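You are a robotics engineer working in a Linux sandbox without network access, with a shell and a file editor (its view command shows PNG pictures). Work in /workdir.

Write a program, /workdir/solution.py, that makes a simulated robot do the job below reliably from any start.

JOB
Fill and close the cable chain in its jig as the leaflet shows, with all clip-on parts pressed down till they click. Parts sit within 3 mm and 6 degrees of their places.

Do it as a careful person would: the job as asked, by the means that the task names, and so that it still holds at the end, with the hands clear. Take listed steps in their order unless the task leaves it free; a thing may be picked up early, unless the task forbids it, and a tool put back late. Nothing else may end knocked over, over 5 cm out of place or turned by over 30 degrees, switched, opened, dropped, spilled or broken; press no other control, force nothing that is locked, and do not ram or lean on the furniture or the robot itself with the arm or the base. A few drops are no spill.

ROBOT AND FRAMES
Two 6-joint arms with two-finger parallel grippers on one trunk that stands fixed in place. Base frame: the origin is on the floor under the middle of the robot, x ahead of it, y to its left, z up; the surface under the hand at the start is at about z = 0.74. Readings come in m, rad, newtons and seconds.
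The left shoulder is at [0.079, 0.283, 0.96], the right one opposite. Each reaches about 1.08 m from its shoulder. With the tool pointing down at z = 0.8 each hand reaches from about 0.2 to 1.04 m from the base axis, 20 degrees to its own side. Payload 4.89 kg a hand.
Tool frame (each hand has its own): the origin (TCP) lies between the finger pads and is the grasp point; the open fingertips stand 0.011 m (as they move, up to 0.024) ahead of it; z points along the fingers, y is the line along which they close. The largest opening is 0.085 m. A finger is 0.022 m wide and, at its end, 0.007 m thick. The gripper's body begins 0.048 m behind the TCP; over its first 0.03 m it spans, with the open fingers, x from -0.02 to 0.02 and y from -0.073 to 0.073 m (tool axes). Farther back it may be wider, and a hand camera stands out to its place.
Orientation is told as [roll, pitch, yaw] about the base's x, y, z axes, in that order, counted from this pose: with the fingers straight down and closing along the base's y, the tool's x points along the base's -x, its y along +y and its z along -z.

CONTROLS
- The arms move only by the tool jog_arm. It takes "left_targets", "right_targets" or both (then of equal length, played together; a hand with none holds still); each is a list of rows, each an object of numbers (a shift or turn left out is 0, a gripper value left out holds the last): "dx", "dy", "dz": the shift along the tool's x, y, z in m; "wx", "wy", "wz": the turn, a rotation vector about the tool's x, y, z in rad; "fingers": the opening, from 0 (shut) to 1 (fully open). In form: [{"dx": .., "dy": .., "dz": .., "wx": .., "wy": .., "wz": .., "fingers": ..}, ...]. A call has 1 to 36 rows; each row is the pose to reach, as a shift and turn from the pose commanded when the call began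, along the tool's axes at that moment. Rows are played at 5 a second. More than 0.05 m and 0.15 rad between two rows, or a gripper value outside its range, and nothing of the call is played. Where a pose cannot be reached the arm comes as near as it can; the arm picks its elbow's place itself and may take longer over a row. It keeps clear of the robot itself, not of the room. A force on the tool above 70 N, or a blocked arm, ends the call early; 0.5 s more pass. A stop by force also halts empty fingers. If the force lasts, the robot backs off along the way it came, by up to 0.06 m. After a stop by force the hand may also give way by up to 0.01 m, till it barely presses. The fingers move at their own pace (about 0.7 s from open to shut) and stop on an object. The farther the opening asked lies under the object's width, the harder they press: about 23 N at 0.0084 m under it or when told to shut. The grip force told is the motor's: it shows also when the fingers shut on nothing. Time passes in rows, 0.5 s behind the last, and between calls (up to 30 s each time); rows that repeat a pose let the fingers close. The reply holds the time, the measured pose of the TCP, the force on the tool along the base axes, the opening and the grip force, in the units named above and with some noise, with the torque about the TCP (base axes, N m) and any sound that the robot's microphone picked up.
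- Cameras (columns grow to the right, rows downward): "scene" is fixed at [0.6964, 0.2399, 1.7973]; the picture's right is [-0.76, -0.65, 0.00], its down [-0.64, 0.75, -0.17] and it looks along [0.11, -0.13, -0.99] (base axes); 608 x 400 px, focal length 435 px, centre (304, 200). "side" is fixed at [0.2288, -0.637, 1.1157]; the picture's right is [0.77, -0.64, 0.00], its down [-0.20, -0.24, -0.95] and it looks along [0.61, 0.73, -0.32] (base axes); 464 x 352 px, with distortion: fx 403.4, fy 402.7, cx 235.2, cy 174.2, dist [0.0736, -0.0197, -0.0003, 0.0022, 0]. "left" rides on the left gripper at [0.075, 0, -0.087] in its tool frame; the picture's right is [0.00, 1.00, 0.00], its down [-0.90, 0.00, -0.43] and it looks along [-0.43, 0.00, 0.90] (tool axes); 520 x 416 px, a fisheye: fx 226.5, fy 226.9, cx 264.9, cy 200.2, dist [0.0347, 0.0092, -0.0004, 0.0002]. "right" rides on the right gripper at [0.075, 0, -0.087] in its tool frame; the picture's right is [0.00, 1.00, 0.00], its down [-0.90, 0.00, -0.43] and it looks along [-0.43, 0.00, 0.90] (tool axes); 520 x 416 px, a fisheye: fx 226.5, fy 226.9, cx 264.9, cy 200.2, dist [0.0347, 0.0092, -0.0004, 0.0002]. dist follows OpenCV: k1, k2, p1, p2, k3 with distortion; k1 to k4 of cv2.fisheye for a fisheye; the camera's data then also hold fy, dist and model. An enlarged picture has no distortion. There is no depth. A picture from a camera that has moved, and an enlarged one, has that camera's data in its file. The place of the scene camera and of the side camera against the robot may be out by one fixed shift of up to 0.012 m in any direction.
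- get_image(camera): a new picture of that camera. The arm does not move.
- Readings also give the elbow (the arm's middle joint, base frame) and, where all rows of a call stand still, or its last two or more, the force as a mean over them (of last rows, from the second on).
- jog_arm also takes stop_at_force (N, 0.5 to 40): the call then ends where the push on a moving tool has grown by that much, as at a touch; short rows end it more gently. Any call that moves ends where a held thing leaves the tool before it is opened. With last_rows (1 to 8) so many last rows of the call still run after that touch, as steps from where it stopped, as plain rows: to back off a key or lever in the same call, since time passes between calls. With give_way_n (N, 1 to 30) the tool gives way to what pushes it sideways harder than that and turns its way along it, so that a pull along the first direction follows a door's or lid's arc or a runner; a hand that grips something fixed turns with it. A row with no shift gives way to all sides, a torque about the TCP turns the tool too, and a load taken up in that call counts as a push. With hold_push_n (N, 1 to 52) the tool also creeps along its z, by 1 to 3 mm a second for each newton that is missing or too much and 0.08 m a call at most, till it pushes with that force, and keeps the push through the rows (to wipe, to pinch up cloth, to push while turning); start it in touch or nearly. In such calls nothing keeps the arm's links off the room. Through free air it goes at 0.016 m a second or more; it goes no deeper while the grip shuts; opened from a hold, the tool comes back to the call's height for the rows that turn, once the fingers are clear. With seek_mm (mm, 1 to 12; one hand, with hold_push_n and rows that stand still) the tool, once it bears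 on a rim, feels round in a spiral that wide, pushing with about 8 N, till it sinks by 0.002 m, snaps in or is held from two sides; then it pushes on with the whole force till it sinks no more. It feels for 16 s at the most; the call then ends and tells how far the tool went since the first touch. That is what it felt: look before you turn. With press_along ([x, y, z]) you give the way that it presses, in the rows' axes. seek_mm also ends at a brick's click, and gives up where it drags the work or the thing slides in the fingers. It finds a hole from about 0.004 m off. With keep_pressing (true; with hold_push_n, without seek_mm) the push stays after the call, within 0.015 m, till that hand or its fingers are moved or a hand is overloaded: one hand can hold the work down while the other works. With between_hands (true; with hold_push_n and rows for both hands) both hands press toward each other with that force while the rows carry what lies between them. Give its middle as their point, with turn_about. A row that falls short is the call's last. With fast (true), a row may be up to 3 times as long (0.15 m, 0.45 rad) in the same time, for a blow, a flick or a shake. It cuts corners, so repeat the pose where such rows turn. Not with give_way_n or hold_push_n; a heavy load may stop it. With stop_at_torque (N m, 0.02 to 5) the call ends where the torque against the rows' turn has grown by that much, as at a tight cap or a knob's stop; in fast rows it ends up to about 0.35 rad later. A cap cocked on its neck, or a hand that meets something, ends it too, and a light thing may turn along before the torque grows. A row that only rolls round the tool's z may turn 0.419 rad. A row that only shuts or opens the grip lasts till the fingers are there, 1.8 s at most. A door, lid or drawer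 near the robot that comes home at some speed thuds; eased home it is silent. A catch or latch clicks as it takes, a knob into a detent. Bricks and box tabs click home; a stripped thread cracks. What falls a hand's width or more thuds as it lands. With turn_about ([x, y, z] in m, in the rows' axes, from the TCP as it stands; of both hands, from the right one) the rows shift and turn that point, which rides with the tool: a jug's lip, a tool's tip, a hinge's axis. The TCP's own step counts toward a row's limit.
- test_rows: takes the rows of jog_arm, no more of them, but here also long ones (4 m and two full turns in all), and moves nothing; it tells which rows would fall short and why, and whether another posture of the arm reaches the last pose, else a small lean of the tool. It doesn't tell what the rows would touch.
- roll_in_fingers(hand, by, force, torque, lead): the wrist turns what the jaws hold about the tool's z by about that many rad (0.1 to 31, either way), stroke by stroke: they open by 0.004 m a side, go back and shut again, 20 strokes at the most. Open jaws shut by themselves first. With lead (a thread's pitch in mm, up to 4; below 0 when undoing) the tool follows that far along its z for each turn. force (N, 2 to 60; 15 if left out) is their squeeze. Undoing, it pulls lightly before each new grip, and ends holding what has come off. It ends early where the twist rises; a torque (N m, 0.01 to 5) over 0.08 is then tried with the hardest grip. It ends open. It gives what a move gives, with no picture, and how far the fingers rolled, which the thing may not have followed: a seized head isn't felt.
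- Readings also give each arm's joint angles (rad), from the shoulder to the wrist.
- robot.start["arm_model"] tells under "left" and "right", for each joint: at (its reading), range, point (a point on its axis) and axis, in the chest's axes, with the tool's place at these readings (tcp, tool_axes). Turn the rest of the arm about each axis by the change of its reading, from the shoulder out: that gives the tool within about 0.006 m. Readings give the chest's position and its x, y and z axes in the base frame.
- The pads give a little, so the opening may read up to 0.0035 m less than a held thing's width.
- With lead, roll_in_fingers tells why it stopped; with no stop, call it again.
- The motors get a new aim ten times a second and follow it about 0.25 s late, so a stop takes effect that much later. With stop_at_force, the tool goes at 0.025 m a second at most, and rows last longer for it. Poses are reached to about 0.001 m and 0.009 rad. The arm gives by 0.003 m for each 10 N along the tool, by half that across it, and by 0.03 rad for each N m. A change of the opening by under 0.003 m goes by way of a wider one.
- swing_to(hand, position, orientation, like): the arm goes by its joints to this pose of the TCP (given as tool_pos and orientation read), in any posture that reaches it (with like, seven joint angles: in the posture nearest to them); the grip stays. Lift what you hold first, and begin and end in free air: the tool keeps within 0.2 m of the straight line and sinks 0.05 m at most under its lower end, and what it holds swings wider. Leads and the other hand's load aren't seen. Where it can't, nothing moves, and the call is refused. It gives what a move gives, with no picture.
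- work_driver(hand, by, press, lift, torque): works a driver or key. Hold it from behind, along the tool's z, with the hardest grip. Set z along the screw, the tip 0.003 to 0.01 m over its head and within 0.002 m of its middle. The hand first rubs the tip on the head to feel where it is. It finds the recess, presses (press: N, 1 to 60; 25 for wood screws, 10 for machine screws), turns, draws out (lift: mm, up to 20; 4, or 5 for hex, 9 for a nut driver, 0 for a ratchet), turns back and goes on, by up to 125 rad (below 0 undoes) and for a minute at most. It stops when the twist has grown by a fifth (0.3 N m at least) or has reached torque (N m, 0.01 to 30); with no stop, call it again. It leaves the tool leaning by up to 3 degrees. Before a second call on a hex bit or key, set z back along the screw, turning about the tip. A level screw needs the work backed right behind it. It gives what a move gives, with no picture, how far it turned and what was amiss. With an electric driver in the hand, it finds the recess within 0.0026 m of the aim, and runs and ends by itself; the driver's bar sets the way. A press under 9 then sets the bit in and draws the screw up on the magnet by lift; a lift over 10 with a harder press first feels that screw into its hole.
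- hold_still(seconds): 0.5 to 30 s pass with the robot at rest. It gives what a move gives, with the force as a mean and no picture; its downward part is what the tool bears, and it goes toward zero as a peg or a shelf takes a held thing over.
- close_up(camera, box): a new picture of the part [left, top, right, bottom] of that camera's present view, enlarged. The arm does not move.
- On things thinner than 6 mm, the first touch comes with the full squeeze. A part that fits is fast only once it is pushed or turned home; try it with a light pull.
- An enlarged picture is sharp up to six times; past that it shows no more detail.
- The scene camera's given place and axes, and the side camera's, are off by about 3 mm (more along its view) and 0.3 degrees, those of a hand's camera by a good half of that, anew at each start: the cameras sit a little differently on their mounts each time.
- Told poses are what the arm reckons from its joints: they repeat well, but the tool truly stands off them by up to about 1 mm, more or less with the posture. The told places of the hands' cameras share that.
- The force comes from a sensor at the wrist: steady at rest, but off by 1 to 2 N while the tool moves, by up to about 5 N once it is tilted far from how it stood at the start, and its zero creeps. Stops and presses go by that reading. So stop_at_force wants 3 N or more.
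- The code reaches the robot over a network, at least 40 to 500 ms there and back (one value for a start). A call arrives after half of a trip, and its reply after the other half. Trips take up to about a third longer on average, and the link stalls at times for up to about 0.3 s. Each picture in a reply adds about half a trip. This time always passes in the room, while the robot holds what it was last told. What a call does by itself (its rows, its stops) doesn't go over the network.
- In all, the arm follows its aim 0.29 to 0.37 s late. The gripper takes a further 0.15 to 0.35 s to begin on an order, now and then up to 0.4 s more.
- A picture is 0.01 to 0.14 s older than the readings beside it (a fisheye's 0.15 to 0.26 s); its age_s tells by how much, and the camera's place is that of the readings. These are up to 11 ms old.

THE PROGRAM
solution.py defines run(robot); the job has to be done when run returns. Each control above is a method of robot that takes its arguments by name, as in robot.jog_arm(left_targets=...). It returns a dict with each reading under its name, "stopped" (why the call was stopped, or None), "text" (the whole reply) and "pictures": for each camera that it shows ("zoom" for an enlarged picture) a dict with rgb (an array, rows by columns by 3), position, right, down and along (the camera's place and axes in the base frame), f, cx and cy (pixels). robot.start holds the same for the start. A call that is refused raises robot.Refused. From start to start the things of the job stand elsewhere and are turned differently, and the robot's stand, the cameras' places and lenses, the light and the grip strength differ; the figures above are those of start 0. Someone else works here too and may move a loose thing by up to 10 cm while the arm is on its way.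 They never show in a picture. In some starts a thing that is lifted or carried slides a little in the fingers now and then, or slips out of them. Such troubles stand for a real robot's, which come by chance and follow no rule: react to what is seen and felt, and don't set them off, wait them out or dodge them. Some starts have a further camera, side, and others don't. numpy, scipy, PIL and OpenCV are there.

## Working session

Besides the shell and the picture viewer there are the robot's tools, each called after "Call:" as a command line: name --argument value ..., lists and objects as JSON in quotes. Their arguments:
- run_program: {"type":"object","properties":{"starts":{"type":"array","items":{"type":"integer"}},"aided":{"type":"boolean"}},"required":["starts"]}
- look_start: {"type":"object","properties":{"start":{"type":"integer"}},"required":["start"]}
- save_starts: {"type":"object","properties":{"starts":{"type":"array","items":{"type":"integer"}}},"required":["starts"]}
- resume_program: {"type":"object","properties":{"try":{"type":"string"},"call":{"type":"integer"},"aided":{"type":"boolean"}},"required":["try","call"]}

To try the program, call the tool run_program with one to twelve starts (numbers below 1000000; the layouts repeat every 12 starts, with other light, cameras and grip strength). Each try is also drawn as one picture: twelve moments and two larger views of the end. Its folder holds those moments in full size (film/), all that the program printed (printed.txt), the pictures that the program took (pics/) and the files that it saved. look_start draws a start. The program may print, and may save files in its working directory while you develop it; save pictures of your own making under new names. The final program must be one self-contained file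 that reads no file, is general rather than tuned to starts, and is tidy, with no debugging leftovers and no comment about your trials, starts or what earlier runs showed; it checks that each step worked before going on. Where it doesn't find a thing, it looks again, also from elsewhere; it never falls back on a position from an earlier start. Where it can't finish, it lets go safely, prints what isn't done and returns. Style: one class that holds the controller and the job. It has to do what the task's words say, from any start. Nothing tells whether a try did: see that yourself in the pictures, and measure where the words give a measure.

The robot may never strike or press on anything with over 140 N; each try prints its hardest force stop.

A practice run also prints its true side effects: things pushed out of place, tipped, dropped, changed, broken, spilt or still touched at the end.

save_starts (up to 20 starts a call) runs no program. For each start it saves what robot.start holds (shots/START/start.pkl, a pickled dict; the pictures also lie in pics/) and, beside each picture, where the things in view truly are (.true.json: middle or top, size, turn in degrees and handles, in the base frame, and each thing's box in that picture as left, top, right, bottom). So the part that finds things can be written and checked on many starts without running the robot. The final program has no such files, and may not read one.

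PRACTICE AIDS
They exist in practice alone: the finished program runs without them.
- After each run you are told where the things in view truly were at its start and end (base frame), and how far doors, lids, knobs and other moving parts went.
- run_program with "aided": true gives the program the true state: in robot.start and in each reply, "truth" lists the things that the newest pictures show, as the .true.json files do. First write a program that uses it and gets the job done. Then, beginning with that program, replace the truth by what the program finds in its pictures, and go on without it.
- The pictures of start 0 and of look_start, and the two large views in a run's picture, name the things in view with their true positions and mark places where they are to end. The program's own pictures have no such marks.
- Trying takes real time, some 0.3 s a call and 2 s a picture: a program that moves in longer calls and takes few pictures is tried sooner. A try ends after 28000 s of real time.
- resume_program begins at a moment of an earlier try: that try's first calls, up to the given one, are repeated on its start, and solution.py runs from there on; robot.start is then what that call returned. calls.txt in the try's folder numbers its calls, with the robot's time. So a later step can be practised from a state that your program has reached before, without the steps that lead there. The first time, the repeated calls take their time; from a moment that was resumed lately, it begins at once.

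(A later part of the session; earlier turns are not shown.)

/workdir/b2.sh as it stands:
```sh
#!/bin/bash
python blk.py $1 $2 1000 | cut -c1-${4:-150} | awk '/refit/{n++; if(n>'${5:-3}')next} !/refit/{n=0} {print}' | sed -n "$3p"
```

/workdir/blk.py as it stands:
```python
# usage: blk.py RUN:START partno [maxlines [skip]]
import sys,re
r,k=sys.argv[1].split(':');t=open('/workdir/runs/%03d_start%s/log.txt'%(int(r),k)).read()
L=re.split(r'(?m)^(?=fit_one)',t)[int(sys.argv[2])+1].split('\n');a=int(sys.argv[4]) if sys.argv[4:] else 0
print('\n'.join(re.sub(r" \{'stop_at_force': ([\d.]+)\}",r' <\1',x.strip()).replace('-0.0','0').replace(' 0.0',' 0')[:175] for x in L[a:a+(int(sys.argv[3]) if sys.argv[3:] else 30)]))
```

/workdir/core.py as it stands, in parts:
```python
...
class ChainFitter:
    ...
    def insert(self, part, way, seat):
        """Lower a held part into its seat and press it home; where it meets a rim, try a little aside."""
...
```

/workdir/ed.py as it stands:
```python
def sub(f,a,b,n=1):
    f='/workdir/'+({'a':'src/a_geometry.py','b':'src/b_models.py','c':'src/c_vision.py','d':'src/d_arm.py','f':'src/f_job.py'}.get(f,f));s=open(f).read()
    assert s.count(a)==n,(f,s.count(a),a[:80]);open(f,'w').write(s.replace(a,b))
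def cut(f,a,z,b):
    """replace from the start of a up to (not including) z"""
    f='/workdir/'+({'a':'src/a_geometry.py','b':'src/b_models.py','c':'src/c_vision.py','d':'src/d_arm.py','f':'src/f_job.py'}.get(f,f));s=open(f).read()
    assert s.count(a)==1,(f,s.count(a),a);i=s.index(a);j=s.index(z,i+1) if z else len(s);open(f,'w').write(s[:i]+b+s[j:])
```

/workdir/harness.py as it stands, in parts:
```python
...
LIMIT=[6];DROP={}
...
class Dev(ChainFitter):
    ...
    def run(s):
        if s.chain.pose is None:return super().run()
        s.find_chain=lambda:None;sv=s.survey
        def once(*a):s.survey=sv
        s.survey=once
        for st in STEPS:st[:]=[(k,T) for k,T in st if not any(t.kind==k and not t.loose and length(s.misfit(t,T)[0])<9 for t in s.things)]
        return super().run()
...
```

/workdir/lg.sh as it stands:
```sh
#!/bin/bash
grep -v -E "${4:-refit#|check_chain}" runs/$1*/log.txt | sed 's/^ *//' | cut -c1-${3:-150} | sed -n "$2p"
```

Call:
resume_program --try "023_start48" --call 418 --aided true

```text
start 48: the program ran to its end; ended at 1153 s after 58 calls; force stops 0; side effects: none; picture: runs/025_start48/film.png
truly, at the start (base frame, m): strain relief comb middle [0.933, 0.405, 0.766], turned -91.0 degrees; strain relief comb middle [0.932, 0.361, 0.766], turned -91.0 degrees; orange cable length middle [0.984, 0.13, 0.763], turned -96.0 degrees; green cable length middle [1.016, 0.126, 0.761], turned -96.0 degrees; grey cable length middle [1.048, 0.123, 0.762], turned -96.0 degrees; separator middle [0.736, 0.442, 0.768], turned -91.0 degrees; separator middle [0.734, 0.378, 0.768], turned -91.0 degrees; separator middle [0.776, 0.441, 0.768], turned -91.0 degrees; separator middle [0.774, 0.377, 0.768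], turned -91.0 degrees; separator middle [0.816, 0.44, 0.768], turned -91.0 degrees; separator middle [0.814, 0.376, 0.768], turned -91.0 degrees; black end bracket middle [0.726, 0.162, 0.758], turned -108.0 degrees; blue end bracket middle [0.701, 0.054, 0.758], turned -113.0 degrees; crossbar middle [0.696, -0.2, 0.758], turned 0.0 degrees; crossbar middle [1.006, -0.145, 0.746], turned 146.0 degrees; crossbar middle [0.889, -0.128, 0.746], turned 88.0 degrees
truly, at the end (base frame, m): strain relief comb middle [0.933, 0.405, 0.766], turned -91.0 degrees; strain relief comb middle [0.932, 0.361, 0.766], turned -91.0 degrees; orange cable length middle [0.984, 0.13, 0.763], turned -96.0 degrees; green cable length middle [1.016, 0.126, 0.761], turned -96.0 degrees; grey cable length middle [1.048, 0.123, 0.762], turned -96.0 degrees; separator middle [0.883, 0.0, 0.766], turned 90.0 degrees; separator middle [0.857, 0.0, 0.766], turned -89.0 degrees; separator middle [0.883, 0.1, 0.766], turned 90.0 degrees; separator middle [0.857, 0.2, 0.766], turned 90.0 degrees; separator middle [0.857, 0.1, 0.766], turned 90.0 degrees; separator middle [0.883, 0.2, 0.766], turned 91.0 degrees; black end bracket middle [0.87, 0.253, 0.767], turned -89.0 degrees; blue end bracket middle [0.871, -0.054, 0.767], turned -89.0 degrees; crossbar middle [0.696, -0.2, 0.758], turned 0.0 degrees; crossbar middle [1.006, -0.145, 0.746], turned 146.0 degrees; crossbar middle [0.889, -0.128, 0.746], turned 88.0 degrees
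```

Call:
resume_program --try "023_start47" --call 1201 --aided true

```text
start 47: the program ran to its end; ended at 3455 s after 2 calls; force stops 0; side effects: none; picture: runs/026_start47/film.png
truly, at the start (base frame, m): strain relief comb middle [0.899, 0.236, 0.766], turned -92.0 degrees; strain relief comb middle [0.897, 0.192, 0.766], turned -92.0 degrees; orange cable length middle [0.981, -0.045, 0.763], turned -91.0 degrees; green cable length middle [1.013, -0.045, 0.761], turned -91.0 degrees; grey cable length middle [1.045, -0.046, 0.762], turned -91.0 degrees; separator middle [0.702, 0.275, 0.768], turned -92.0 degrees; separator middle [0.7, 0.211, 0.768], turned -92.0 degrees; separator middle [0.742, 0.274, 0.768], turned -92.0 degrees; separator middle [0.74, 0.21, 0.768], turned -92.0 degrees; separator middle [0.782, 0.272, 0.768], turned -92.0 degrees; separator middle [0.78, 0.208, 0.768], turned -92.0 degrees; black end bracket middle [0.687, 0.058, 0.758], turned 122.0 degrees; blue end bracket middle [0.735, -0.222, 0.758], turned 42.0 degrees; crossbar middle [0.732, -0.061, 0.746], turned 141.0 degrees; crossbar middle [0.85, -0.322, 0.758], turned -24.0 degrees; crossbar middle [0.69, -0.368, 0.758], turned -38.0 degrees
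truly, at the end (base frame, m):
```

```bash
cd /workdir && ./lg.sh 025 1,30 160 'refit#|MISFIT.*0.0$'; ./lg.sh 026 1,40 160 'refit#|MISFIT.*0.0$'
```

```text
fit_one blue bracket  c418 t1016 real0 cpu1 MB116
advance blue bracket  c418
match#1 blue bracket q0.82 m704 [807.9 27.8 772.7][45.6 0.0 -88.4] 4s P1.00 ERR [-0.1 -0.6 -0.5] yaw -88.0 tilt 46
pick_up blue bracket stand 7.4 c427
take blue bracket right cost 1.5+0.9 w4.0/16.0 tilt 46 tip[-12.5 -43.5 25.8] c427
shut w3.8 F[0.9 2.4 -0.6]
set_down blue bracket right cost 0.0+0.9 w4.0/16.0 tilt 0 tip[-12.5 -43.5 25.8] c437
c441 right [688.3 100.0 789.9][0.3 0.1 44.1] F[0.3 0.5 0.3] w3.8 {'stop_at_force': 3.5} FORCE
advance blue bracket  c443
match#4 blue bracket q0.91 m735 [709.9 60.6 739.9][-0.0 -0.0 -135.9] 3s P1.00 ERR [-0.1 -0.4 0.2] yaw -136.0 tilt 0
pick_up blue bracket seat 7.0 c452
take blue bracket right cost 0.0+0.9 w4.0/16.0 tilt 0 tip[27.5 -43.5 20.3] c452
shut w3.8 F[0.2 0.5 -0.5]
insert blue bracket right cost 0.1+0.9 w4.0/9.0 tilt 0 tip[27.5 -43.5 20.3]  c462
c473 right [827.4 -82.6 792.1][0.4 0.2 90.6] F[0.2 1.1 -0.5] w3.8 {'stop_at_force': 5} heard: snap FORCE
ended at [0.8 1.1 -0.1][-0.2 -0.0 0.5] clicked True
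MISFIT blue bracket [-0.9 0.1 -0.8] 0.7
ABORT
MISFIT orange cable [-0.4 1.2 -0.4] 0.3
MISFIT green cable [0.3 -0.0 -0.1] 0.3
MISFIT grey cable [0.8 0.8 1.4] 0.3
fit_one separator  c1201 t3449 real0 cpu2 MB116
Stopped: max() iterable argument is empty. Not fitted: separator, crossbar, crossbar, crossbar, marker.
Traceback Traceback (most recent call last):
File "/workdir/harness.py", line 114, in f
try:r=getattr(ChainFitter,name)(s,*a,**k)
~~~~~~~~~~~~~~~~~~~~~~~~~^^^^^^^^^^
File "/workdir/core.py", line 1761, in fit_one
part = max(parts, key=lambda item: (len(item.routes), -1 if item.pose is None else abs(middle(item)[1])))
ValueError: max() iterable argument is empty
```

```bash
cd /workdir && python - <<'E'
from ed import *
sub('harness.py',"st[:]=[(k,T) for k,T in st if not any(","st[:]=[(k,T) for k,T in st if any(t.kind==k and t.loose for t in s.things) and not any(")
E
```

```text
(no output)
```

Call:
resume_program --try "023_start47" --call 1201 --aided true

```text
start 47: the program ran to its end; ended at 3573 s after 43 calls; force stops 0; side effects: none; picture: runs/027_start47/film.png
truly, at the start (base frame, m): strain relief comb middle [0.899, 0.236, 0.766], turned -92.0 degrees; strain relief comb middle [0.897, 0.192, 0.766], turned -92.0 degrees; orange cable length middle [0.981, -0.045, 0.763], turned -91.0 degrees; green cable length middle [1.013, -0.045, 0.761], turned -91.0 degrees; grey cable length middle [1.045, -0.046, 0.762], turned -91.0 degrees; separator middle [0.702, 0.275, 0.768], turned -92.0 degrees; separator middle [0.7, 0.211, 0.768], turned -92.0 degrees; separator middle [0.742, 0.274, 0.768], turned -92.0 degrees; separator middle [0.74, 0.21, 0.768], turned -92.0 degrees; separator middle [0.782, 0.272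, 0.768], turned -92.0 degrees; separator middle [0.78, 0.208, 0.768], turned -92.0 degrees; black end bracket middle [0.687, 0.058, 0.758], turned 122.0 degrees; blue end bracket middle [0.735, -0.222, 0.758], turned 42.0 degrees; crossbar middle [0.732, -0.061, 0.746], turned 141.0 degrees; crossbar middle [0.85, -0.322, 0.758], turned -24.0 degrees; crossbar middle [0.69, -0.368, 0.758], turned -38.0 degrees
truly, at the end (base frame, m): strain relief comb middle [0.871, -0.21, 0.77], turned -89.0 degrees; strain relief comb middle [0.869, 0.11, 0.77], turned -89.0 degrees; orange cable length middle [0.897, -0.05, 0.762], turned -90.0 degrees; green cable length middle [0.87, -0.05, 0.76], turned -90.0 degrees; grey cable length middle [0.845, -0.051, 0.761], turned -90.0 degrees; separator middle [0.856, 0.05, 0.766], turned 91.0 degrees; separator middle [0.648, -0.136, 0.743], turned -79.0 degrees; separator middle [0.882, 0.05, 0.766], turned 91.0 degrees; separator middle [0.857, -0.15, 0.766], turned 90.0 degrees; separator middle [0.857, -0.05, 0.766], turned -89.0 degrees; separator middle [0.883, -0.15, 0.766], turned 90.0 degrees; black end bracket middle [0.869, 0.104, 0.767], turned -89.0 degrees; blue end bracket middle [0.871, -0.204, 0.767], turned -89.0 degrees; crossbar middle [0.732, -0.061, 0.746], turned 141.0 degrees; crossbar middle [0.85, -0.322, 0.758], turned -24.0 degrees; crossbar middle [0.87, -0.05, 0.784], turned -90.0 degrees
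```

```bash
cd /workdir && ./lg.sh 027 1,45 160 'refit#|MISFIT.*0.[03]$'
```

```text
fit_one crossbar  c1201 t3449 real0 cpu1 MB117
advance crossbar  c1201
match#1 crossbar q0.68 m316 [799.6 -120.6 752.2][180.0 0.0 -0.1] 18s P1.00 
pick_up crossbar pass to seat 10.0 c1210
take crossbar right cost 0.0+2.3 w2.8/14.8 tilt 0 tip[-4.0 35.1 4.6] c1210
shut w2.9 F[0.9 -0.7 0.1]
hand_over crossbar pass to seat 10.0 c1218
shut w20.0 F[-3.0 0.9 -1.2]
insert crossbar left cost 0.9+0.3 w19.8/24.8 tilt 30 tip[0.0 -7.1 4.8]  c1233
c1241 left [865.1 -50.6 805.0][-0.2 29.0 -179.7] F[-1.5 -0.9 0.6] w20.0 {'stop_at_force': 5} heard: snap FORCE
ended at [-0.0 0.4 0.5][-0.3 -0.2 0.3] clicked True
MISFIT crossbar [-0.0 -0.1 0.3] 0.1
ABORT
```

```bash
cd /workdir && cat > lint.py <<'E'
import ast,re,sys,builtins
s=open(sys.argv[1]).read();t=ast.parse(s)
names=set()
for n in ast.walk(t):
    if isinstance(n,(ast.FunctionDef,ast.ClassDef)):names.add(n.name)
    if isinstance(n,ast.alias):names.add(n.asname or n.name)
    if isinstance(n,ast.Name) and isinstance(n.ctx,ast.Store):names.add(n.id)
    if isinstance(n,ast.arg):names.add(n.arg)
print('once:',[n for n in names if len(re.findall(r'\b'+n+r'\b',s))<2])
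print('undefined:',{n.id for n in ast.walk(t) if isinstance(n,ast.Name) and n.id not in names and not hasattr(builtins,n.id)})
for f in ast.walk(t):
    if isinstance(f,ast.FunctionDef):
        st={n.id for n in ast.walk(f) if isinstance(n,ast.Name) and isinstance(n.ctx,ast.Store)}|{a.arg for a in f.args.args}
        ld={n.id for n in ast.walk(f) if isinstance(n,ast.Name) and isinstance(n.ctx,ast.Load)}
        if st-ld-{'_'}:print(f.name,st-ld-{'_'})
kw={k.arg for n in ast.walk(t) if isinstance(n,ast.Call) and getattr(n.func,'id','')=='Record' for k in n.keywords if k.arg}
at={n.attr for n in ast.walk(t) if isinstance(n,ast.Attribute) and isinstance(n.ctx,ast.Load)}
print('fields unread:',kw-at)
E
python lint.py core.py; cat > solution.py <<'E'
import sys,os; sys.path.insert(0,'/workdir')
import harness
harness.DROP.update(separator=.25,bracket=.3,comb=.3,cable=.15,crossbar=.4,marker=.5)
harness.LIMIT[0]=9
from harness import run
E
ls STOP 2>/dev/null; df -h /workdir | tail -1
```

```text
once: ['__init__', 'on_level']
undefined: {'trouble'}
parking {'self'}
set_down {'part'}
fields unread: set()
/dev/vda        252G  6.9G   75G   9% /
```

Call:
run_program --starts '[52,53,54,55,56,57]' --aided true

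```text
start 52: the program ran to its end; ended at 2501 s after 1037 calls; force stops 0; side effects: none; picture: runs/028_start52/film.png
truly, at the start (base frame, m): strain relief comb middle [0.873, 0.195, 0.766], turned -88.0 degrees; strain relief comb middle [0.875, 0.152, 0.766], turned -88.0 degrees; orange cable length middle [0.993, -0.072, 0.763], turned -88.0 degrees; green cable length middle [1.025, -0.071, 0.761], turned -88.0 degrees; grey cable length middle [1.057, -0.07, 0.762], turned -88.0 degrees; separator middle [0.674, 0.22, 0.768], turned -88.0 degrees; separator middle [0.676, 0.156, 0.768], turned -88.0 degrees; separator middle [0.714, 0.222, 0.768], turned -88.0 degrees; separator middle [0.716, 0.158, 0.768], turned -88.0 degrees; separator middle [0.754, 0.223, 0.768], turned -88.0 degrees; separator middle [0.756, 0.159, 0.768], turned -88.0 degrees; black end bracket middle [0.716, -0.087, 0.758], turned 50.0 degrees; blue end bracket middle [0.707, -0.284, 0.758], turned -75.0 degrees; crossbar middle [0.702, -0.528, 0.75], turned -174.0 degrees; crossbar middle [0.791, -0.557, 0.746], turned -55.0 degrees; crossbar middle [0.903, -0.503, 0.75], turned -82.0 degrees
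truly, at the end (base frame, m): strain relief comb middle [0.87, -0.311, 0.77], turned -90.0 degrees; strain relief comb middle [0.869, 0.01, 0.77], turned -90.0 degrees; orange cable length middle [0.895, -0.151, 0.762], turned -90.0 degrees; green cable length middle [0.868, -0.15, 0.76], turned -91.0 degrees; grey cable length middle [0.842, -0.15, 0.762], turned 90.0 degrees; separator middle [0.856, -0.151, 0.766], turned -90.0 degrees; separator middle [0.883, -0.251, 0.766], turned -89.0 degrees; separator middle [0.846, -0.028, 0.755], turned -15.0 degrees; separator middle [0.857, -0.251, 0.766], turned -90.0 degrees; separator middle [0.856, -0.051, 0.766], turned 90.0 degrees; separator middle [0.882, -0.151, 0.766], turned -90.0 degrees; black end bracket middle [0.869, 0.003, 0.767], turned -90.0 degrees; blue end bracket middle [0.87, -0.304, 0.767], turned -90.0 degrees; crossbar middle [0.869, -0.101, 0.784], turned -90.0 degrees; crossbar middle [0.87, -0.201, 0.784], turned -90.0 degrees; crossbar middle [0.869, -0.051, 0.784], turned 90.0 degrees

start 53: the program ran to its end; ended at 2765 s after 1135 calls; force stops 0; side effects: none; picture: runs/028_start53/film.png
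truly, at the start (base frame, m): strain relief comb middle [0.91, 0.394, 0.766], turned -86.0 degrees; strain relief comb middle [0.913, 0.35, 0.766], turned -86.0 degrees; orange cable length middle [0.991, 0.093, 0.763], turned -96.0 degrees; green cable length middle [1.023, 0.09, 0.761], turned -96.0 degrees; grey cable length middle [1.055, 0.086, 0.762], turned -96.0 degrees; separator middle [0.711, 0.412, 0.768], turned -86.0 degrees; separator middle [0.715, 0.349, 0.768], turned -86.0 degrees; separator middle [0.751, 0.415, 0.768], turned -86.0 degrees; separator middle [0.755, 0.351, 0.768], turned -86.0 degrees; separator middle [0.79, 0.418, 0.768], turned -86.0 degrees; separator middle [0.795, 0.354, 0.768], turned -86.0 degrees; black end bracket middle [0.782, 0.529, 0.758], turned -122.0 degrees; blue end bracket middle [0.683, 0.116, 0.758], turned -64.0 degrees; crossbar middle [0.911, -0.142, 0.75], turned 96.0 degrees; crossbar middle [0.699, -0.03, 0.746], turned 174.0 degrees; crossbar middle [0.789, -0.112, 0.746], turned 80.0 degrees
truly, at the end (base frame, m): strain relief comb middle [0.87, -0.06, 0.77], turned -90.0 degrees; strain relief comb middle [0.87, 0.26, 0.77], turned -90.0 degrees; orange cable length middle [0.898, 0.101, 0.762], turned -90.0 degrees; green cable length middle [0.87, 0.099, 0.76], turned -90.0 degrees; grey cable length middle [0.844, 0.1, 0.761], turned -90.0 degrees; separator middle [0.857, 0.0, 0.766], turned -90.0 degrees; separator middle [0.883, 0.0, 0.766], turned -90.0 degrees; separator middle [0.883, 0.1, 0.766], turned 90.0 degrees; separator middle [0.883, 0.2, 0.766], turned 90.0 degrees; separator middle [0.857, 0.1, 0.766], turned 90.0 degrees; separator middle [0.857, 0.2, 0.766], turned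 -90.0 degrees; black end bracket middle [0.87, 0.254, 0.767], turned -90.0 degrees; blue end bracket middle [0.87, -0.054, 0.767], turned -90.0 degrees; crossbar middle [0.87, 0.0, 0.784], turned 90.0 degrees; crossbar middle [0.87, 0.1, 0.784], turned -90.0 degrees; crossbar middle [0.87, 0.2, 0.784], turned 90.0 degrees

start 54: the program ran to its end; ended at 4781 s after 1872 calls; force stops 0; side effects: none; picture: runs/028_start54/film.png
truly, at the start (base frame, m): strain relief comb middle [0.897, 0.242, 0.766], turned -63.0 degrees; strain relief comb middle [0.917, 0.203, 0.766], turned -63.0 degrees; orange cable length middle [0.992, -0.138, 0.763], turned -89.0 degrees; green cable length middle [1.024, -0.138, 0.761], turned -89.0 degrees; grey cable length middle [1.056, -0.137, 0.762], turned -89.0 degrees; separator middle [0.705, 0.182, 0.768], turned -63.0 degrees; separator middle [0.734, 0.125, 0.768], turned -63.0 degrees; separator middle [0.741, 0.2, 0.768], turned -63.0 degrees; separator middle [0.77, 0.143, 0.768], turned -63.0 degrees; separator middle [0.777, 0.218, 0.768], turned -63.0 degrees; separator middle [0.806, 0.16, 0.768], turned -63.0 degrees; black end bracket middle [0.707, -0.002, 0.758], turned -45.0 degrees; blue end bracket middle [0.702, -0.136, 0.758], turned 138.0 degrees; crossbar middle [0.756, -0.498, 0.746], turned 108.0 degrees; crossbar middle [0.95, -0.364, 0.746], turned -154.0 degrees; crossbar middle [1.027, -0.436, 0.746], turned -54.0 degrees
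truly, at the end (base frame, m): strain relief comb middle [0.868, 0.06, 0.77], turned -90.0 degrees; strain relief comb middle [0.87, -0.26, 0.77], turned -90.0 degrees; orange cable length middle [0.895, -0.099, 0.762], turned -90.0 degrees; green cable length middle [0.87, -0.099, 0.76], turned 91.0 degrees; grey cable length middle [0.843, -0.1, 0.761], turned -90.0 degrees; separator middle [0.856, -0.1, 0.766], turned -90.0 degrees; separator middle [0.882, -0.2, 0.766], turned 90.0 degrees; separator middle [0.882, 0.0, 0.766], turned 90.0 degrees; separator middle [0.856, -0.2, 0.766], turned -90.0 degrees; separator middle [0.856, 0.0, 0.766], turned -90.0 degrees; separator middle [0.882, -0.1, 0.766], turned -90.0 degrees; black end bracket middle [0.869, 0.054, 0.767], turned -90.0 degrees; blue end bracket middle [0.869, -0.254, 0.767], turned -90.0 degrees; crossbar middle [0.869, -0.05, 0.784], turned 90.0 degrees; crossbar middle [0.869, -0.1, 0.784], turned 90.0 degrees; crossbar middle [0.932, -0.154, 0.771], turned -82.0 degrees

start 55: the program ran to its end; ended at 2467 s after 1013 calls; force stops 0; side effects: none; picture: runs/028_start55/film.png
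truly, at the start (base frame, m): strain relief comb middle [0.931, 0.207, 0.766], turned -114.0 degrees; strain relief comb middle [0.914, 0.166, 0.766], turned -114.0 degrees; orange cable length middle [0.988, -0.127, 0.763], turned -86.0 degrees; green cable length middle [1.02, -0.125, 0.761], turned -86.0 degrees; grey cable length middle [1.052, -0.122, 0.762], turned -86.0 degrees; separator middle [0.763, 0.315, 0.768], turned -114.0 degrees; separator middle [0.737, 0.257, 0.768], turned -114.0 degrees; separator middle [0.799, 0.299, 0.768], turned -114.0 degrees; separator middle [0.774, 0.241, 0.768], turned -114.0 degrees; separator middle [0.836, 0.283, 0.768], turned -114.0 degrees; separator middle [0.81, 0.225, 0.768], turned -114.0 degrees; black end bracket middle [0.664, 0.017, 0.758], turned -15.0 degrees; blue end bracket middle [0.716, -0.24, 0.758], turned -108.0 degrees; crossbar middle [0.683, -0.312, 0.746], turned 85.0 degrees; crossbar middle [0.72, -0.108, 0.746], turned 164.0 degrees; crossbar middle [0.92, -0.42, 0.758], turned -34.0 degrees
truly, at the end (base frame, m): strain relief comb middle [0.869, 0.06, 0.77], turned -90.0 degrees; strain relief comb middle [0.871, -0.261, 0.77], turned -89.0 degrees; orange cable length middle [0.897, -0.1, 0.763], turned -90.0 degrees; green cable length middle [0.869, -0.1, 0.76], turned -89.0 degrees; grey cable length middle [0.842, -0.1, 0.761], turned -89.0 degrees; separator middle [0.856, 0.0, 0.766], turned 91.0 degrees; separator middle [0.883, -0.1, 0.766], turned -89.0 degrees; separator middle [0.884, -0.071, 0.752], turned 81.0 degrees; separator middle [0.857, -0.2, 0.766], turned 90.0 degrees; separator middle [0.857, -0.1, 0.766], turned -90.0 degrees; separator middle [0.883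, -0.2, 0.766], turned -90.0 degrees; black end bracket middle [0.868, 0.053, 0.767], turned -90.0 degrees; blue end bracket middle [0.871, -0.254, 0.766], turned -89.0 degrees; crossbar middle [0.869, 0.0, 0.784], turned 90.0 degrees; crossbar middle [0.87, -0.1, 0.784], turned 90.0 degrees; crossbar middle [0.869, -0.05, 0.784], turned 91.0 degrees

start 56: the program ran to its end; ended at 2325 s after 912 calls; force stops 0; side effects: none; picture: runs/028_start56/film.png
truly, at the start (base frame, m): strain relief comb middle [0.883, 0.143, 0.766], turned -79.0 degrees; strain relief comb middle [0.891, 0.1, 0.766], turned -79.0 degrees; orange cable length middle [0.996, -0.038, 0.762], turned 93.0 degrees; green cable length middle [1.029, -0.144, 0.761], turned -90.0 degrees; grey cable length middle [1.061, -0.144, 0.762], turned -90.0 degrees; separator middle [0.682, 0.138, 0.768], turned -79.0 degrees; separator middle [0.694, 0.076, 0.768], turned -79.0 degrees; separator middle [0.721, 0.146, 0.768], turned -79.0 degrees; separator middle [0.733, 0.083, 0.768], turned -79.0 degrees; separator middle [0.761, 0.153, 0.768], turned -79.0 degrees; separator middle [0.772, 0.09, 0.768], turned -79.0 degrees; black end bracket middle [0.676, -0.159, 0.758], turned -164.0 degrees; blue end bracket middle [0.653, -0.293, 0.758], turned -173.0 degrees; crossbar middle [0.658, -0.572, 0.746], turned 71.0 degrees; crossbar middle [0.844, -0.546, 0.746], turned -101.0 degrees; crossbar middle [0.931, -0.47, 0.755], turned -63.0 degrees
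truly, at the end (base frame, m): strain relief comb middle [0.871, 0.01, 0.77], turned -90.0 degrees; strain relief comb middle [0.869, -0.311, 0.77], turned -90.0 degrees; orange cable length middle [0.897, -0.151, 0.762], turned -90.0 degrees; green cable length middle [0.87, -0.152, 0.76], turned 90.0 degrees; grey cable length middle [0.843, -0.15, 0.761], turned -91.0 degrees; separator middle [0.883, -0.15, 0.766], turned -90.0 degrees; separator middle [0.883, -0.05, 0.766], turned -90.0 degrees; separator middle [0.857, -0.15, 0.766], turned -91.0 degrees; separator middle [0.882, -0.25, 0.766], turned -90.0 degrees; separator middle [0.857, -0.05, 0.766], turned -91.0 degrees; separator middle [0.856, -0.25, 0.766], turned -90.0 degrees; black end bracket middle [0.871, 0.003, 0.766], turned -90.0 degrees; blue end bracket middle [0.869, -0.304, 0.766], turned -90.0 degrees; crossbar middle [0.87, -0.1, 0.784], turned -90.0 degrees; crossbar middle [0.869, -0.25, 0.784], turned -90.0 degrees; crossbar middle [0.87, -0.05, 0.784], turned -91.0 degrees

start 57: the program ran to its end; ended at 2113 s after 873 calls; force stops 0; side effects: none; picture: runs/028_start57/film.png
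truly, at the start (base frame, m): strain relief comb middle [0.954, 0.218, 0.766], turned -112.0 degrees; strain relief comb middle [0.937, 0.177, 0.766], turned -112.0 degrees; orange cable length middle [0.971, -0.105, 0.763], turned -86.0 degrees; green cable length middle [1.002, -0.102, 0.761], turned -86.0 degrees; grey cable length middle [1.034, -0.1, 0.762], turned -86.0 degrees; separator middle [0.782, 0.322, 0.768], turned -112.0 degrees; separator middle [0.758, 0.263, 0.768], turned -112.0 degrees; separator middle [0.819, 0.307, 0.768], turned -112.0 degrees; separator middle [0.795, 0.248, 0.768], turned -112.0 degrees; separator middle [0.856, 0.292, 0.768], turned -112.0 degrees; separator middle [0.832, 0.233, 0.768], turned -112.0 degrees; black end bracket middle [0.697, -0.064, 0.758], turned -176.0 degrees; blue end bracket middle [0.713, -0.276, 0.758], turned 115.0 degrees; crossbar middle [0.925, -0.323, 0.746], turned 96.0 degrees; crossbar middle [0.725, -0.552, 0.746], turned 160.0 degrees; crossbar middle [0.716, -0.171, 0.746], turned -125.0 degrees
truly, at the end (base frame, m): strain relief comb middle [0.869, 0.061, 0.77], turned -90.0 degrees; strain relief comb middle [0.87, -0.259, 0.77], turned -91.0 degrees; orange cable length middle [0.896, -0.099, 0.762], turned -90.0 degrees; green cable length middle [0.873, -0.099, 0.76], turned 90.0 degrees; grey cable length middle [0.842, -0.099, 0.761], turned -90.0 degrees; separator middle [0.856, 0.0, 0.766], turned 90.0 degrees; separator middle [0.856, -0.2, 0.766], turned 90.0 degrees; separator middle [0.882, 0.0, 0.766], turned -90.0 degrees; separator middle [0.882, -0.2, 0.766], turned -90.0 degrees; separator middle [0.856, -0.1, 0.766], turned -90.0 degrees; separator middle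 [0.882, -0.1, 0.766], turned -90.0 degrees; black end bracket middle [0.869, 0.054, 0.767], turned -90.0 degrees; blue end bracket middle [0.869, -0.254, 0.767], turned -91.0 degrees; crossbar middle [0.869, -0.1, 0.784], turned 90.0 degrees; crossbar middle [0.869, -0.05, 0.784], turned 90.0 degrees; crossbar middle [0.869, 0.0, 0.784], turned -90.0 degrees
```

```bash
cd /workdir && python - <<'E'
import glob,re
for d in sorted(glob.glob('runs/028_*')):
    t=open(d+'/log.txt').read();o=[]
    for i,b in enumerate(re.split(r'(?m)^(?=fit_one)',t)[1:]):
        n=b.count('  advance ')
        if n>1 and not('cable' in b[:30] and 'Trying' not in b):o.append(f"{i}{b.split()[1][:3]}:{n}{'D' if 'DROPPED' in b else ''}{'s'*(b.count('slipped')-b.count('DROPPED'))}{'n'*b.count('nudge ')}{'P'*b.count('heard: pop')}{' SKIP' if 'SKIP' in b else ''}")
    print(d[-2:],*o,'TB',t.count('Traceback'),'|',t.strip().split('\n')[-1][:60])
E
```

```text
52 1sep:9Dnnnnnnnn SKIP 5sep:2D 8com:2D 10ora:3D 13cro:2D 16cro:3D 18mar:2D TB 0 | The chain is filled and closed.
53 2sep:2D 3sep:4D 8com:3D 9com:2D 10ora:3D 13cro:3D 14cro:2D 16cro:2D 18mar:2D TB 0 | The chain is filled and closed.
54 3sep:2D 5sep:2D 9com:3D 12gre:3D 13cro:2D 14cro:5D 16cro:2D 17cro:9 SKIP 18mar:2D TB 2 | The chain is filled and closed.
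55 1sep:9Dnnnnnnnn SKIP 3sep:2D 9com:2 12gre:3D 15cro:2D 16cro:3D 18mar:2D TB 0 | The chain is filled and closed.
56 7blu:2 8com:2D 12gre:3 14cro:2D 15cro:2D 16cro:3D 18mar:2D TB 2 | The chain is filled and closed.
57 7blu:2D 9com:2 13cro:3D 14cro:2D 16cro:2D 18mar:2D TB 0 | The chain is filled and closed.
```

```bash
cd /workdir && for s in 54 56; do grep -B8 -A8 "^Traceback" runs/028_start$s/log.txt | cut -c1-210 | sed 's/^ *//'; echo; done; ./b2.sh 28:54 17 '1,60' 170 1
```

```text
ended at [-0.1 -0.8 1.6][-0.0 0.6 0.0] clicked True
refit#357 chain q0.85 m257 [869.4 -100.7 748.1][0.1 -0.1 -90.2] moved [-0.5 -0.1 0.0][-0.1 -0.1 -0.1] 
refit#358 crossbar q0.60 m82 [870.6 -150.3 778.1][0.7 0.0 -90.0] moved [0.7 0.3 1.1][0.0 -0.7 0.2] ERR [-13.5 5.7 -5.8] yaw 155.0 tilt 11
MISFIT crossbar [-0.4 1.3 0.9] 0.7
fit_one crossbar  c724 t1472 real1596 cpu250 MB569
advance crossbar  c724
survey  c727 t1478 real1600 cpu250 MB569
Trying again: tuple.index(x): x not in tuple.
Traceback Traceback (most recent call last):
File "/workdir/core.py", line 1298, in survey
for item in sorted(wanted, key=lambda item: SEARCH_ORDER.index(item.kind)):
~~~~~~^^^^^^^^^^^^^^^^^^^^^^^^^^^^^^^^^^^^^^^^^^^^^^^^^^^^^^^^
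File "/workdir/core.py", line 1298, in <lambda>
for item in sorted(wanted, key=lambda item: SEARCH_ORDER.index(item.kind)):
~~~~~~~~~~~~~~~~~~^^^^^^^^^^^
ValueError: tuple.index(x): x not in tuple


insert grey cable right cost 0.1+0.6 w12.0/17.0 tilt 0 tip[15.0 0.0 -3.0]  c549
refit#309 grey cable q0.92 m162 [844.1 -148.8 825.9][0.1 0.9 -90.2] moved [-0.0 -0.0 0.1][0.0 -1.1 -0.0] ERR [0.1 0.2 0.9] yaw -90.0 tilt 32
refit#310 grey cable q0.95 m161 [843.8 -150.2 805.5][-0.1 -0.6 -90.2] moved [0.0 0.1 -0.1][-0.0 -0.3 -0.0] ERR [-0.2 -0.2 0.5] yaw -90.0 tilt 32
refit#311 chain q0.82 m76 [869.8 -150.6 749.0][-0.1 -0.2 -90.2] moved [-0.2 -0.3 0.9][-0.2 0.1 -0.1] 
ended at [0.2 -0.2 35.8][-0.1 -0.6 -0.1] clicked False
advance grey cable  c557
survey  c560 t1304 real1286 cpu160 MB588
Trying again: tuple.index(x): x not in tuple.
Traceback Traceback (most recent call last):
File "/workdir/core.py", line 1298, in survey
for item in sorted(wanted, key=lambda item: SEARCH_ORDER.index(item.kind)):
~~~~~~^^^^^^^^^^^^^^^^^^^^^^^^^^^^^^^^^^^^^^^^^^^^^^^^^^^^^^^^
File "/workdir/core.py", line 1298, in <lambda>
for item in sorted(wanted, key=lambda item: SEARCH_ORDER.index(item.kind)):
~~~~~~~~~~~~~~~~~~^^^^^^^^^^^
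ValueError: tuple.index(x): x not in tuple


fit_one crossbar  c921 t1961 real2245 cpu399 MB569
advance crossbar  c921
likely#403 crossbar q0.00 m0 [1070.7 704.2 763.9][-73.2 90.0 0] [1072.5 710.0] [765.0 670.0] [665.0 540.0] [590.0 440.0] ERR?
match#404 crossbar q-0.39 m-253 [1052.1 741.1 816.9][38.1 16.8 112.5] 22s P1.00 ERR?
match#405 crossbar q-0.33 m-393 [736.7 645.3 854.1][-100.8 -25.1 -120.2] 24s P1.00 ERR?
match#406 crossbar q-0.42 m-407 [646.3 561.3 856.4][-77.2 3.0 0.5] 20s P1.00 ERR?
survey   True  c943 t2040 real2402 cpu469 MB569
match#407 crossbar q0.17 m-64 [611.1 -370.6 749.9][178.7 90.0 -1.2] 0s ERR?
match#408 crossbar q0.40 m-33 [587.4 -48.3 749.9][-21.4 90.0 -21.4] 0s ERR?
match#409 crossbar q0.41 m-31 [587.3 47.0 749.9][0 90.0 0] 0s ERR?
match#410 crossbar q0.40 m-43 [587.5 -200.5 749.9][-24.3 90.0 -24.3] 0s ERR?
match#411 crossbar q0.27 m-180 [605.7 78.9 751.9][-176.5 81.1 3.3] 11s ERR?
match#412 crossbar q0.32 m-112 [608.2 78.6 750.0][-173.0 90.0 6.8] 11s ERR?
match#413 crossbar q0.31 m-218 [605.8 67.6 751.6][-179.2 81.4 0.8] 13s ERR?
survey   True  c968 t2116 real2511 cpu509 MB569
match#414 crossbar q0.16 m-63 [611.1 -389.4 749.9][-167.2 90.0 12.8] 0s ERR?
match#415 crossbar q0.40 m-33 [587.4 -74.2 749.9][-0.1 90.0 0] 0s ERR?
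match#416 crossbar q0.40 m-41 [587.5 -227.0 749.9][-81.7 90.0 -81.6] 0s ERR?
match#417 crossbar q0.40 m-30 [587.3 -9.4 749.9][-0.1 90.0 0] 0s ERR?
match#418 crossbar q0.28 m-102 [1114.5 22.3 752.1][-180.0 0 1.2] 0s ERR?
match#419 crossbar q0.56 m78 [862.2 79.8 749.9][-89.3 90.0 0] 1s ERR?
match#420 crossbar q0.17 m-139 [852.7 281.3 749.9][-171.6 90.0 -54.9] 0s ERR?
match#421 crossbar q0.11 m-192 [587.8 287.6 749.9][-159.5 90.0 -159.7] 0s ERR?
refit#422 tray q0.55 m1033 [816.3 201.8 740.0][0 0 26.7] moved [-0.7 0.9 0][0.0 0 0.5]
match#423 crossbar q0.63 m114 [833.6 34.9 783.4][-129.5 84.0 -130.3] 13s ERR?
refit#424 tray q0.47 m1155 [816.4 200.5 740.0][0 0 26.7] moved [-0.6 -0.3 0][0 0 0.5]
match#425 crossbar q0.40 m120 [823.7 7.9 804.0][179.2 36.2 179.6] 14s ERR?
match#426 crossbar q0.59 m58 [853.2 4.5 793.4][179.4 47.6 -0.5] 12s ERR?
pick_up crossbar pass to seat 8.4 c1002
take crossbar left cost 0.4+0.9 w5.0/17.0 tilt 6 tip[5.0 -8.0 9.5] c1002
refit#427 crossbar q0.63 m37 [833.0 35.6 783.4][129.6 -84.0 49.3] moved [-0.6 0.6 0][0.0 0 -0.4] ERR?
shut w0.0 F[0.0 -0.5 -0.1]
Trying again: the fingers did not close on the crossbar as they should.
check_chain c1012
refit#428 chain q0.80 m923 [868.9 -100.6 748.6][0.2 0 -90.0] moved [-1.0 0 0.5][0 -0.2 0.1]
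advance crossbar  c1020
refit#429 tray q0.68 m755 [814.1 199.2 740.0][0 0 26.9] moved [-2.8 -1.7 0][0 0 0.7]
match#430 crossbar q0.39 m42 [849.6 18.3 783.8][-26.0 -84.7 25.3] 22s P0.00 ERR?
likely#431 crossbar q0.00 m0 [1070.7 704.2 763.9][-73.2 90.0 0] [1072.5 710.0] [765.0 670.0] [665.0 540.0] [590.0 440.0] ERR?
match#432 crossbar q-0.37 m-243 [1046.3 733.9 822.4][39.6 16.3 112.2] 20s P1.00 ERR?
match#433 crossbar q-0.38 m-428 [752.2 636.8 852.8][81.8 -28.7 -124.5] 21s P1.00 ERR?
match#434 crossbar q-0.14 m-460 [659.2 570.8 789.9][99.6 -29.2 41.8] 19s P1.00 ERR?
survey   True  c1050 t2388 real2907 cpu671 MB569
match#435 crossbar q0.41 m-42 [587.7 -294.3 749.9][-60.1 90.0 -60.1] 0s ERR?
match#436 crossbar q0.40 m-34 [587.4 -36.6 749.9][-20.1 90.0 -20.1] 0s ERR?
match#437 crossbar q0.40 m-41 [587.5 -209.0 749.9][-8.5 90.0 -8.4] 0s ERR?
match#438 crossbar q0.40 m-31 [587.3 -13.9 749.9][-0.1 90.0 0] 0s ERR?
match#439 crossbar q0.29 m-211 [586.7 -296.1 748.6][-0.3 79.5 -0.5] 10s ERR?
match#440 crossbar q-0.18 m-236 [587.3 -300.7 735.3][-2.1 -83.3 -178.0] 10s ERR?
survey   True  c1069 t2441 real2972 cpu696 MB569
match#441 crossbar q0.40 m-32 [587.4 -74.1 749.9][-3.7 90.0 -3.7] 0s ERR?
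match#442 crossbar q0.35 m-61 [587.7 -331.1 749.9][-30.3 90.0 -30.1] 0s ERR?
match#443 crossbar q0.40 m-39 [587.5 -143.3 749.9][2.1 90.0 2.1] 0s ERR?
match#444 crossbar q0.40 m-31 [587.3 -10.8 749.9][-0.1 90.0 0] 0s ERR?
match#445 crossbar q0.29 m-100 [1109.1 29.0 740.0][0.0 0 0.7] 0s ERR?
match#446 crossbar q0.62 m81 [868.6 84.1 749.9][-86.0 90.0 4.1] 1s ERR?
match#447 crossbar q0.25 m-118 [1115.0 -23.8 752.2][180.0 0 0.7] 0s ERR?
match#448 crossbar q0.12 m-192 [588.0 274.1 749.9][-159.7 90.0 -159.8] 0s ERR?
refit#449 tray q0.49 m1107 [816.2 201.7 740.0][0 0 26.7] moved [2.1 2.5 0][0.0 0 -0.2]
match#450 crossbar q0.62 m81 [834.6 47.6 783.1][-153.1 86.5 -153.3] 12s ERR?
```

```bash
cd /workdir && ./b2.sh 28:54 13 '1,60' 190 1; ./b2.sh 28:54 14 '12,75' 170 0
```

```text
fit_one crossbar  c672 t1336 real1432 cpu204 MB569
advance crossbar  c672
refit#345 bar rack q0.50 m1563 [799.5 -401.0 740.0][0.0 0 -0.4] moved [-0.8 -1.6 0][0 0 -0.6]
match#346 crossbar q0.72 m426 [756.1 -497.9 740.1][0.0 0 108.3] 16s P1.00 ERR [0.1 0.1 0.2] yaw 108.0 tilt 0
pick_up crossbar seat 0.1 c681
take crossbar right cost 0+0.1 w19.8/31.8 tilt 0 tip[0.0 0 5.1] c681
refit#347 crossbar q0.89 m167 [756.1 -497.8 740.1][0 0 -71.7] moved [0.0 0.1 0][0 0 0] ERR [0.1 0.2 0.2] yaw 108.0 tilt 0
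shut w20.0 F[0.5 -0.3 -0.2]
insert crossbar right cost 0+0.1 w19.8/24.8 tilt 0 tip[0.0 0 5.1]  c689
DROPPED at row 9
Trying again: the crossbar slipped out of the fingers.
check_chain c690
refit#348 chain q0.83 m750 [869.1 -100.8 748.3][0.3 -0.1 -90.1] moved [-1.0 -0.2 0.3][-0.1 -0.3 0]
advance crossbar  c696
likely#349 crossbar q0.00 m0 [817.5 -307.5 754.0][0.0 0 109.8] [817.5 -307.5] [835.0 -267.5] [787.5 -267.5] [1072.5 710.0] ERR [-2.5 6.5 8.1] yaw 116.0 tilt 6
refit#350 bar rack q0.73 m1786 [799.6 -401.1 740.0][0.0 0 0.1] moved [-0.7 -1.7 0][0.0 0 -0.2]
match#351 crossbar q0.89 m448 [819.8 -314.3 745.8][-4.0 -1.4 115.6] 1s ERR [-0.6 -0.6 -0.1] yaw 116.0 tilt 6
match#352 crossbar q0.69 m338 [810.2 -301.1 741.4][0.0 -7.9 55.9] 20s P0.20 ERR [-10.2 12.2 -4.6] yaw 116.0 tilt 6
pick_up crossbar seat 3.9 c706
take crossbar right cost 0.2+1.1 w19.8/31.8 tilt 8 tip[0.0 -24.0 7.1] c706
refit#353 crossbar q0.82 m128 [810.6 -301.0 741.4][-0.1 7.9 -123.9] moved [0.4 0 -0.1][0.1 0.1 0.1] ERR [-9.9 12.3 -4.6] yaw 116.0 tilt 6
shut w20.0 F[0.5 -0.1 0]
insert crossbar right cost 0.4+1.1 w19.8/24.8 tilt 0 tip[0.0 -24.0 7.1]  c714
refit#354 crossbar q0.64 m93 [868.6 -150.0 820.5][-0.4 -0.2 -90.5] moved [0.4 -0.1 -0.5][0.2 0.8 0.6] ERR [-15.3 5.0 -4.4] yaw 152.0 tilt 2
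c720 right [844.7 -150.7 807.4][0.1 -1.1 0.6] F[0.5 0.2 1.2] w20.0 <5 FORCE
c721 right [844.7 -151.0 806.5][0.8 -0.8 0.5] F[0.9 0 0.6] w20.0 <12 heard: snap FORCE
ended at [-0.1 -0.8 1.6][0 0.6 0] clicked True
refit#357 chain q0.85 m257 [869.4 -100.7 748.1][0.1 -0.1 -90.2] moved [-0.5 -0.1 0][-0.1 -0.1 -0.1]
MISFIT crossbar [-0.4 1.3 0.9] 0.7

ValueError: tuple.index(x): x not in tuple

check_chain c728
advance crossbar  c734
match#361 crossbar q0.69 m312 [1026.5 -435.9 740.1][0.0 0 126.3] 16s P1.00 ERR [-0.5 0.1 0.2] yaw -54.0 tilt 0
pick_up crossbar seat 1.5 c743
take crossbar right cost 0.6+0.4 w19.8/31.8 tilt 15 tip[0.0 7.4 5.9] c743
shut w20.0 F[0.2 -0.4 0.2]
insert crossbar right cost 0.3+0.4 w19.8/24.8 tilt 15 tip[0.0 7.4 5.9]  c751
DROPPED at row 13
Trying again: the crossbar slipped out of the fingers.
check_chain c752
advance crossbar  c758
likely#364 crossbar q0.00 m0 [906.0 -155.4 763.9][48.9 90.0 0] [910.0 -160.0] [937.5 -147.5] [1072.5 710.0] [765.0 670.0] ERR [-15.0 -11.0 -11.1] yaw -76.0 tilt 50
match#366 crossbar q0.70 m326 [883.1 -155.9 783.1][0.0 0 158.3] 22s P0.39 ERR [0.1 0.1 0.2] yaw 158.0 tilt 0
pick_up crossbar seat 3.5 c768
take crossbar right cost 0.8+0.6 w19.8/31.8 tilt 0 tip[0.0 0 7.1] c768
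c774 right [884.2 -155.9 829.9][0.2 -0.3 68.1] F[-0.1 0.5 2.1] w31.8 <4 FORCE
Trying again: the fingers met something on their way down to the crossbar.
check_chain c774
advance crossbar  c780
match#370 crossbar q0.68 m335 [883.2 -156.1 783.1][0 0 -21.8] 20s P0.39 ERR [0.2 -0.1 0.2] yaw 158.0 tilt 0
pick_up crossbar stand 5.8 c789
take crossbar right cost 0+0.7 w19.8/31.8 tilt 0 tip[0.0 -32.0 5.1] c789
shut w20.0 F[0.5 0.2 0.2]
set_down crossbar right cost 0+0.7 w19.8/31.8 tilt 0 tip[0.0 -32.0 5.1] c797
c801 right [641.0 -12.9 770.1][0.0 0.2 23.2] F[0.6 0.4 1.2] w20.0 <3.5 FORCE
advance crossbar  c803
match#374 crossbar q0.86 m423 [669.9 -0.8 739.9][0.0 0 113.0] 1s P1.00 ERR [-0.1 -0.8 0] yaw 113.0 tilt 0
pick_up crossbar seat 4.1 c812
take crossbar right cost 0+0.1 w19.8/31.8 tilt 0 tip[0.0 0 5.1] c812
shut w20.0 F[0.0 0.6 0.2]
insert crossbar right cost 0+0.1 w19.8/24.8 tilt 0 tip[0.0 0 5.1]  c820
c826 right [869.3 -50.6 806.5][0.2 -0.6 0.2] F[1.6 0.8 -0.5] w20.0 <5 heard: snap FORCE
ended at [0.2 1.2 1.5][0.1 -0.2 0.2] clicked True
MISFIT crossbar [-0.1 1.2 -0.6] 0.2
```

```bash
cd /workdir && python look.py 28:54 352k 354a 358a 366k
```

```text
(no output)
```

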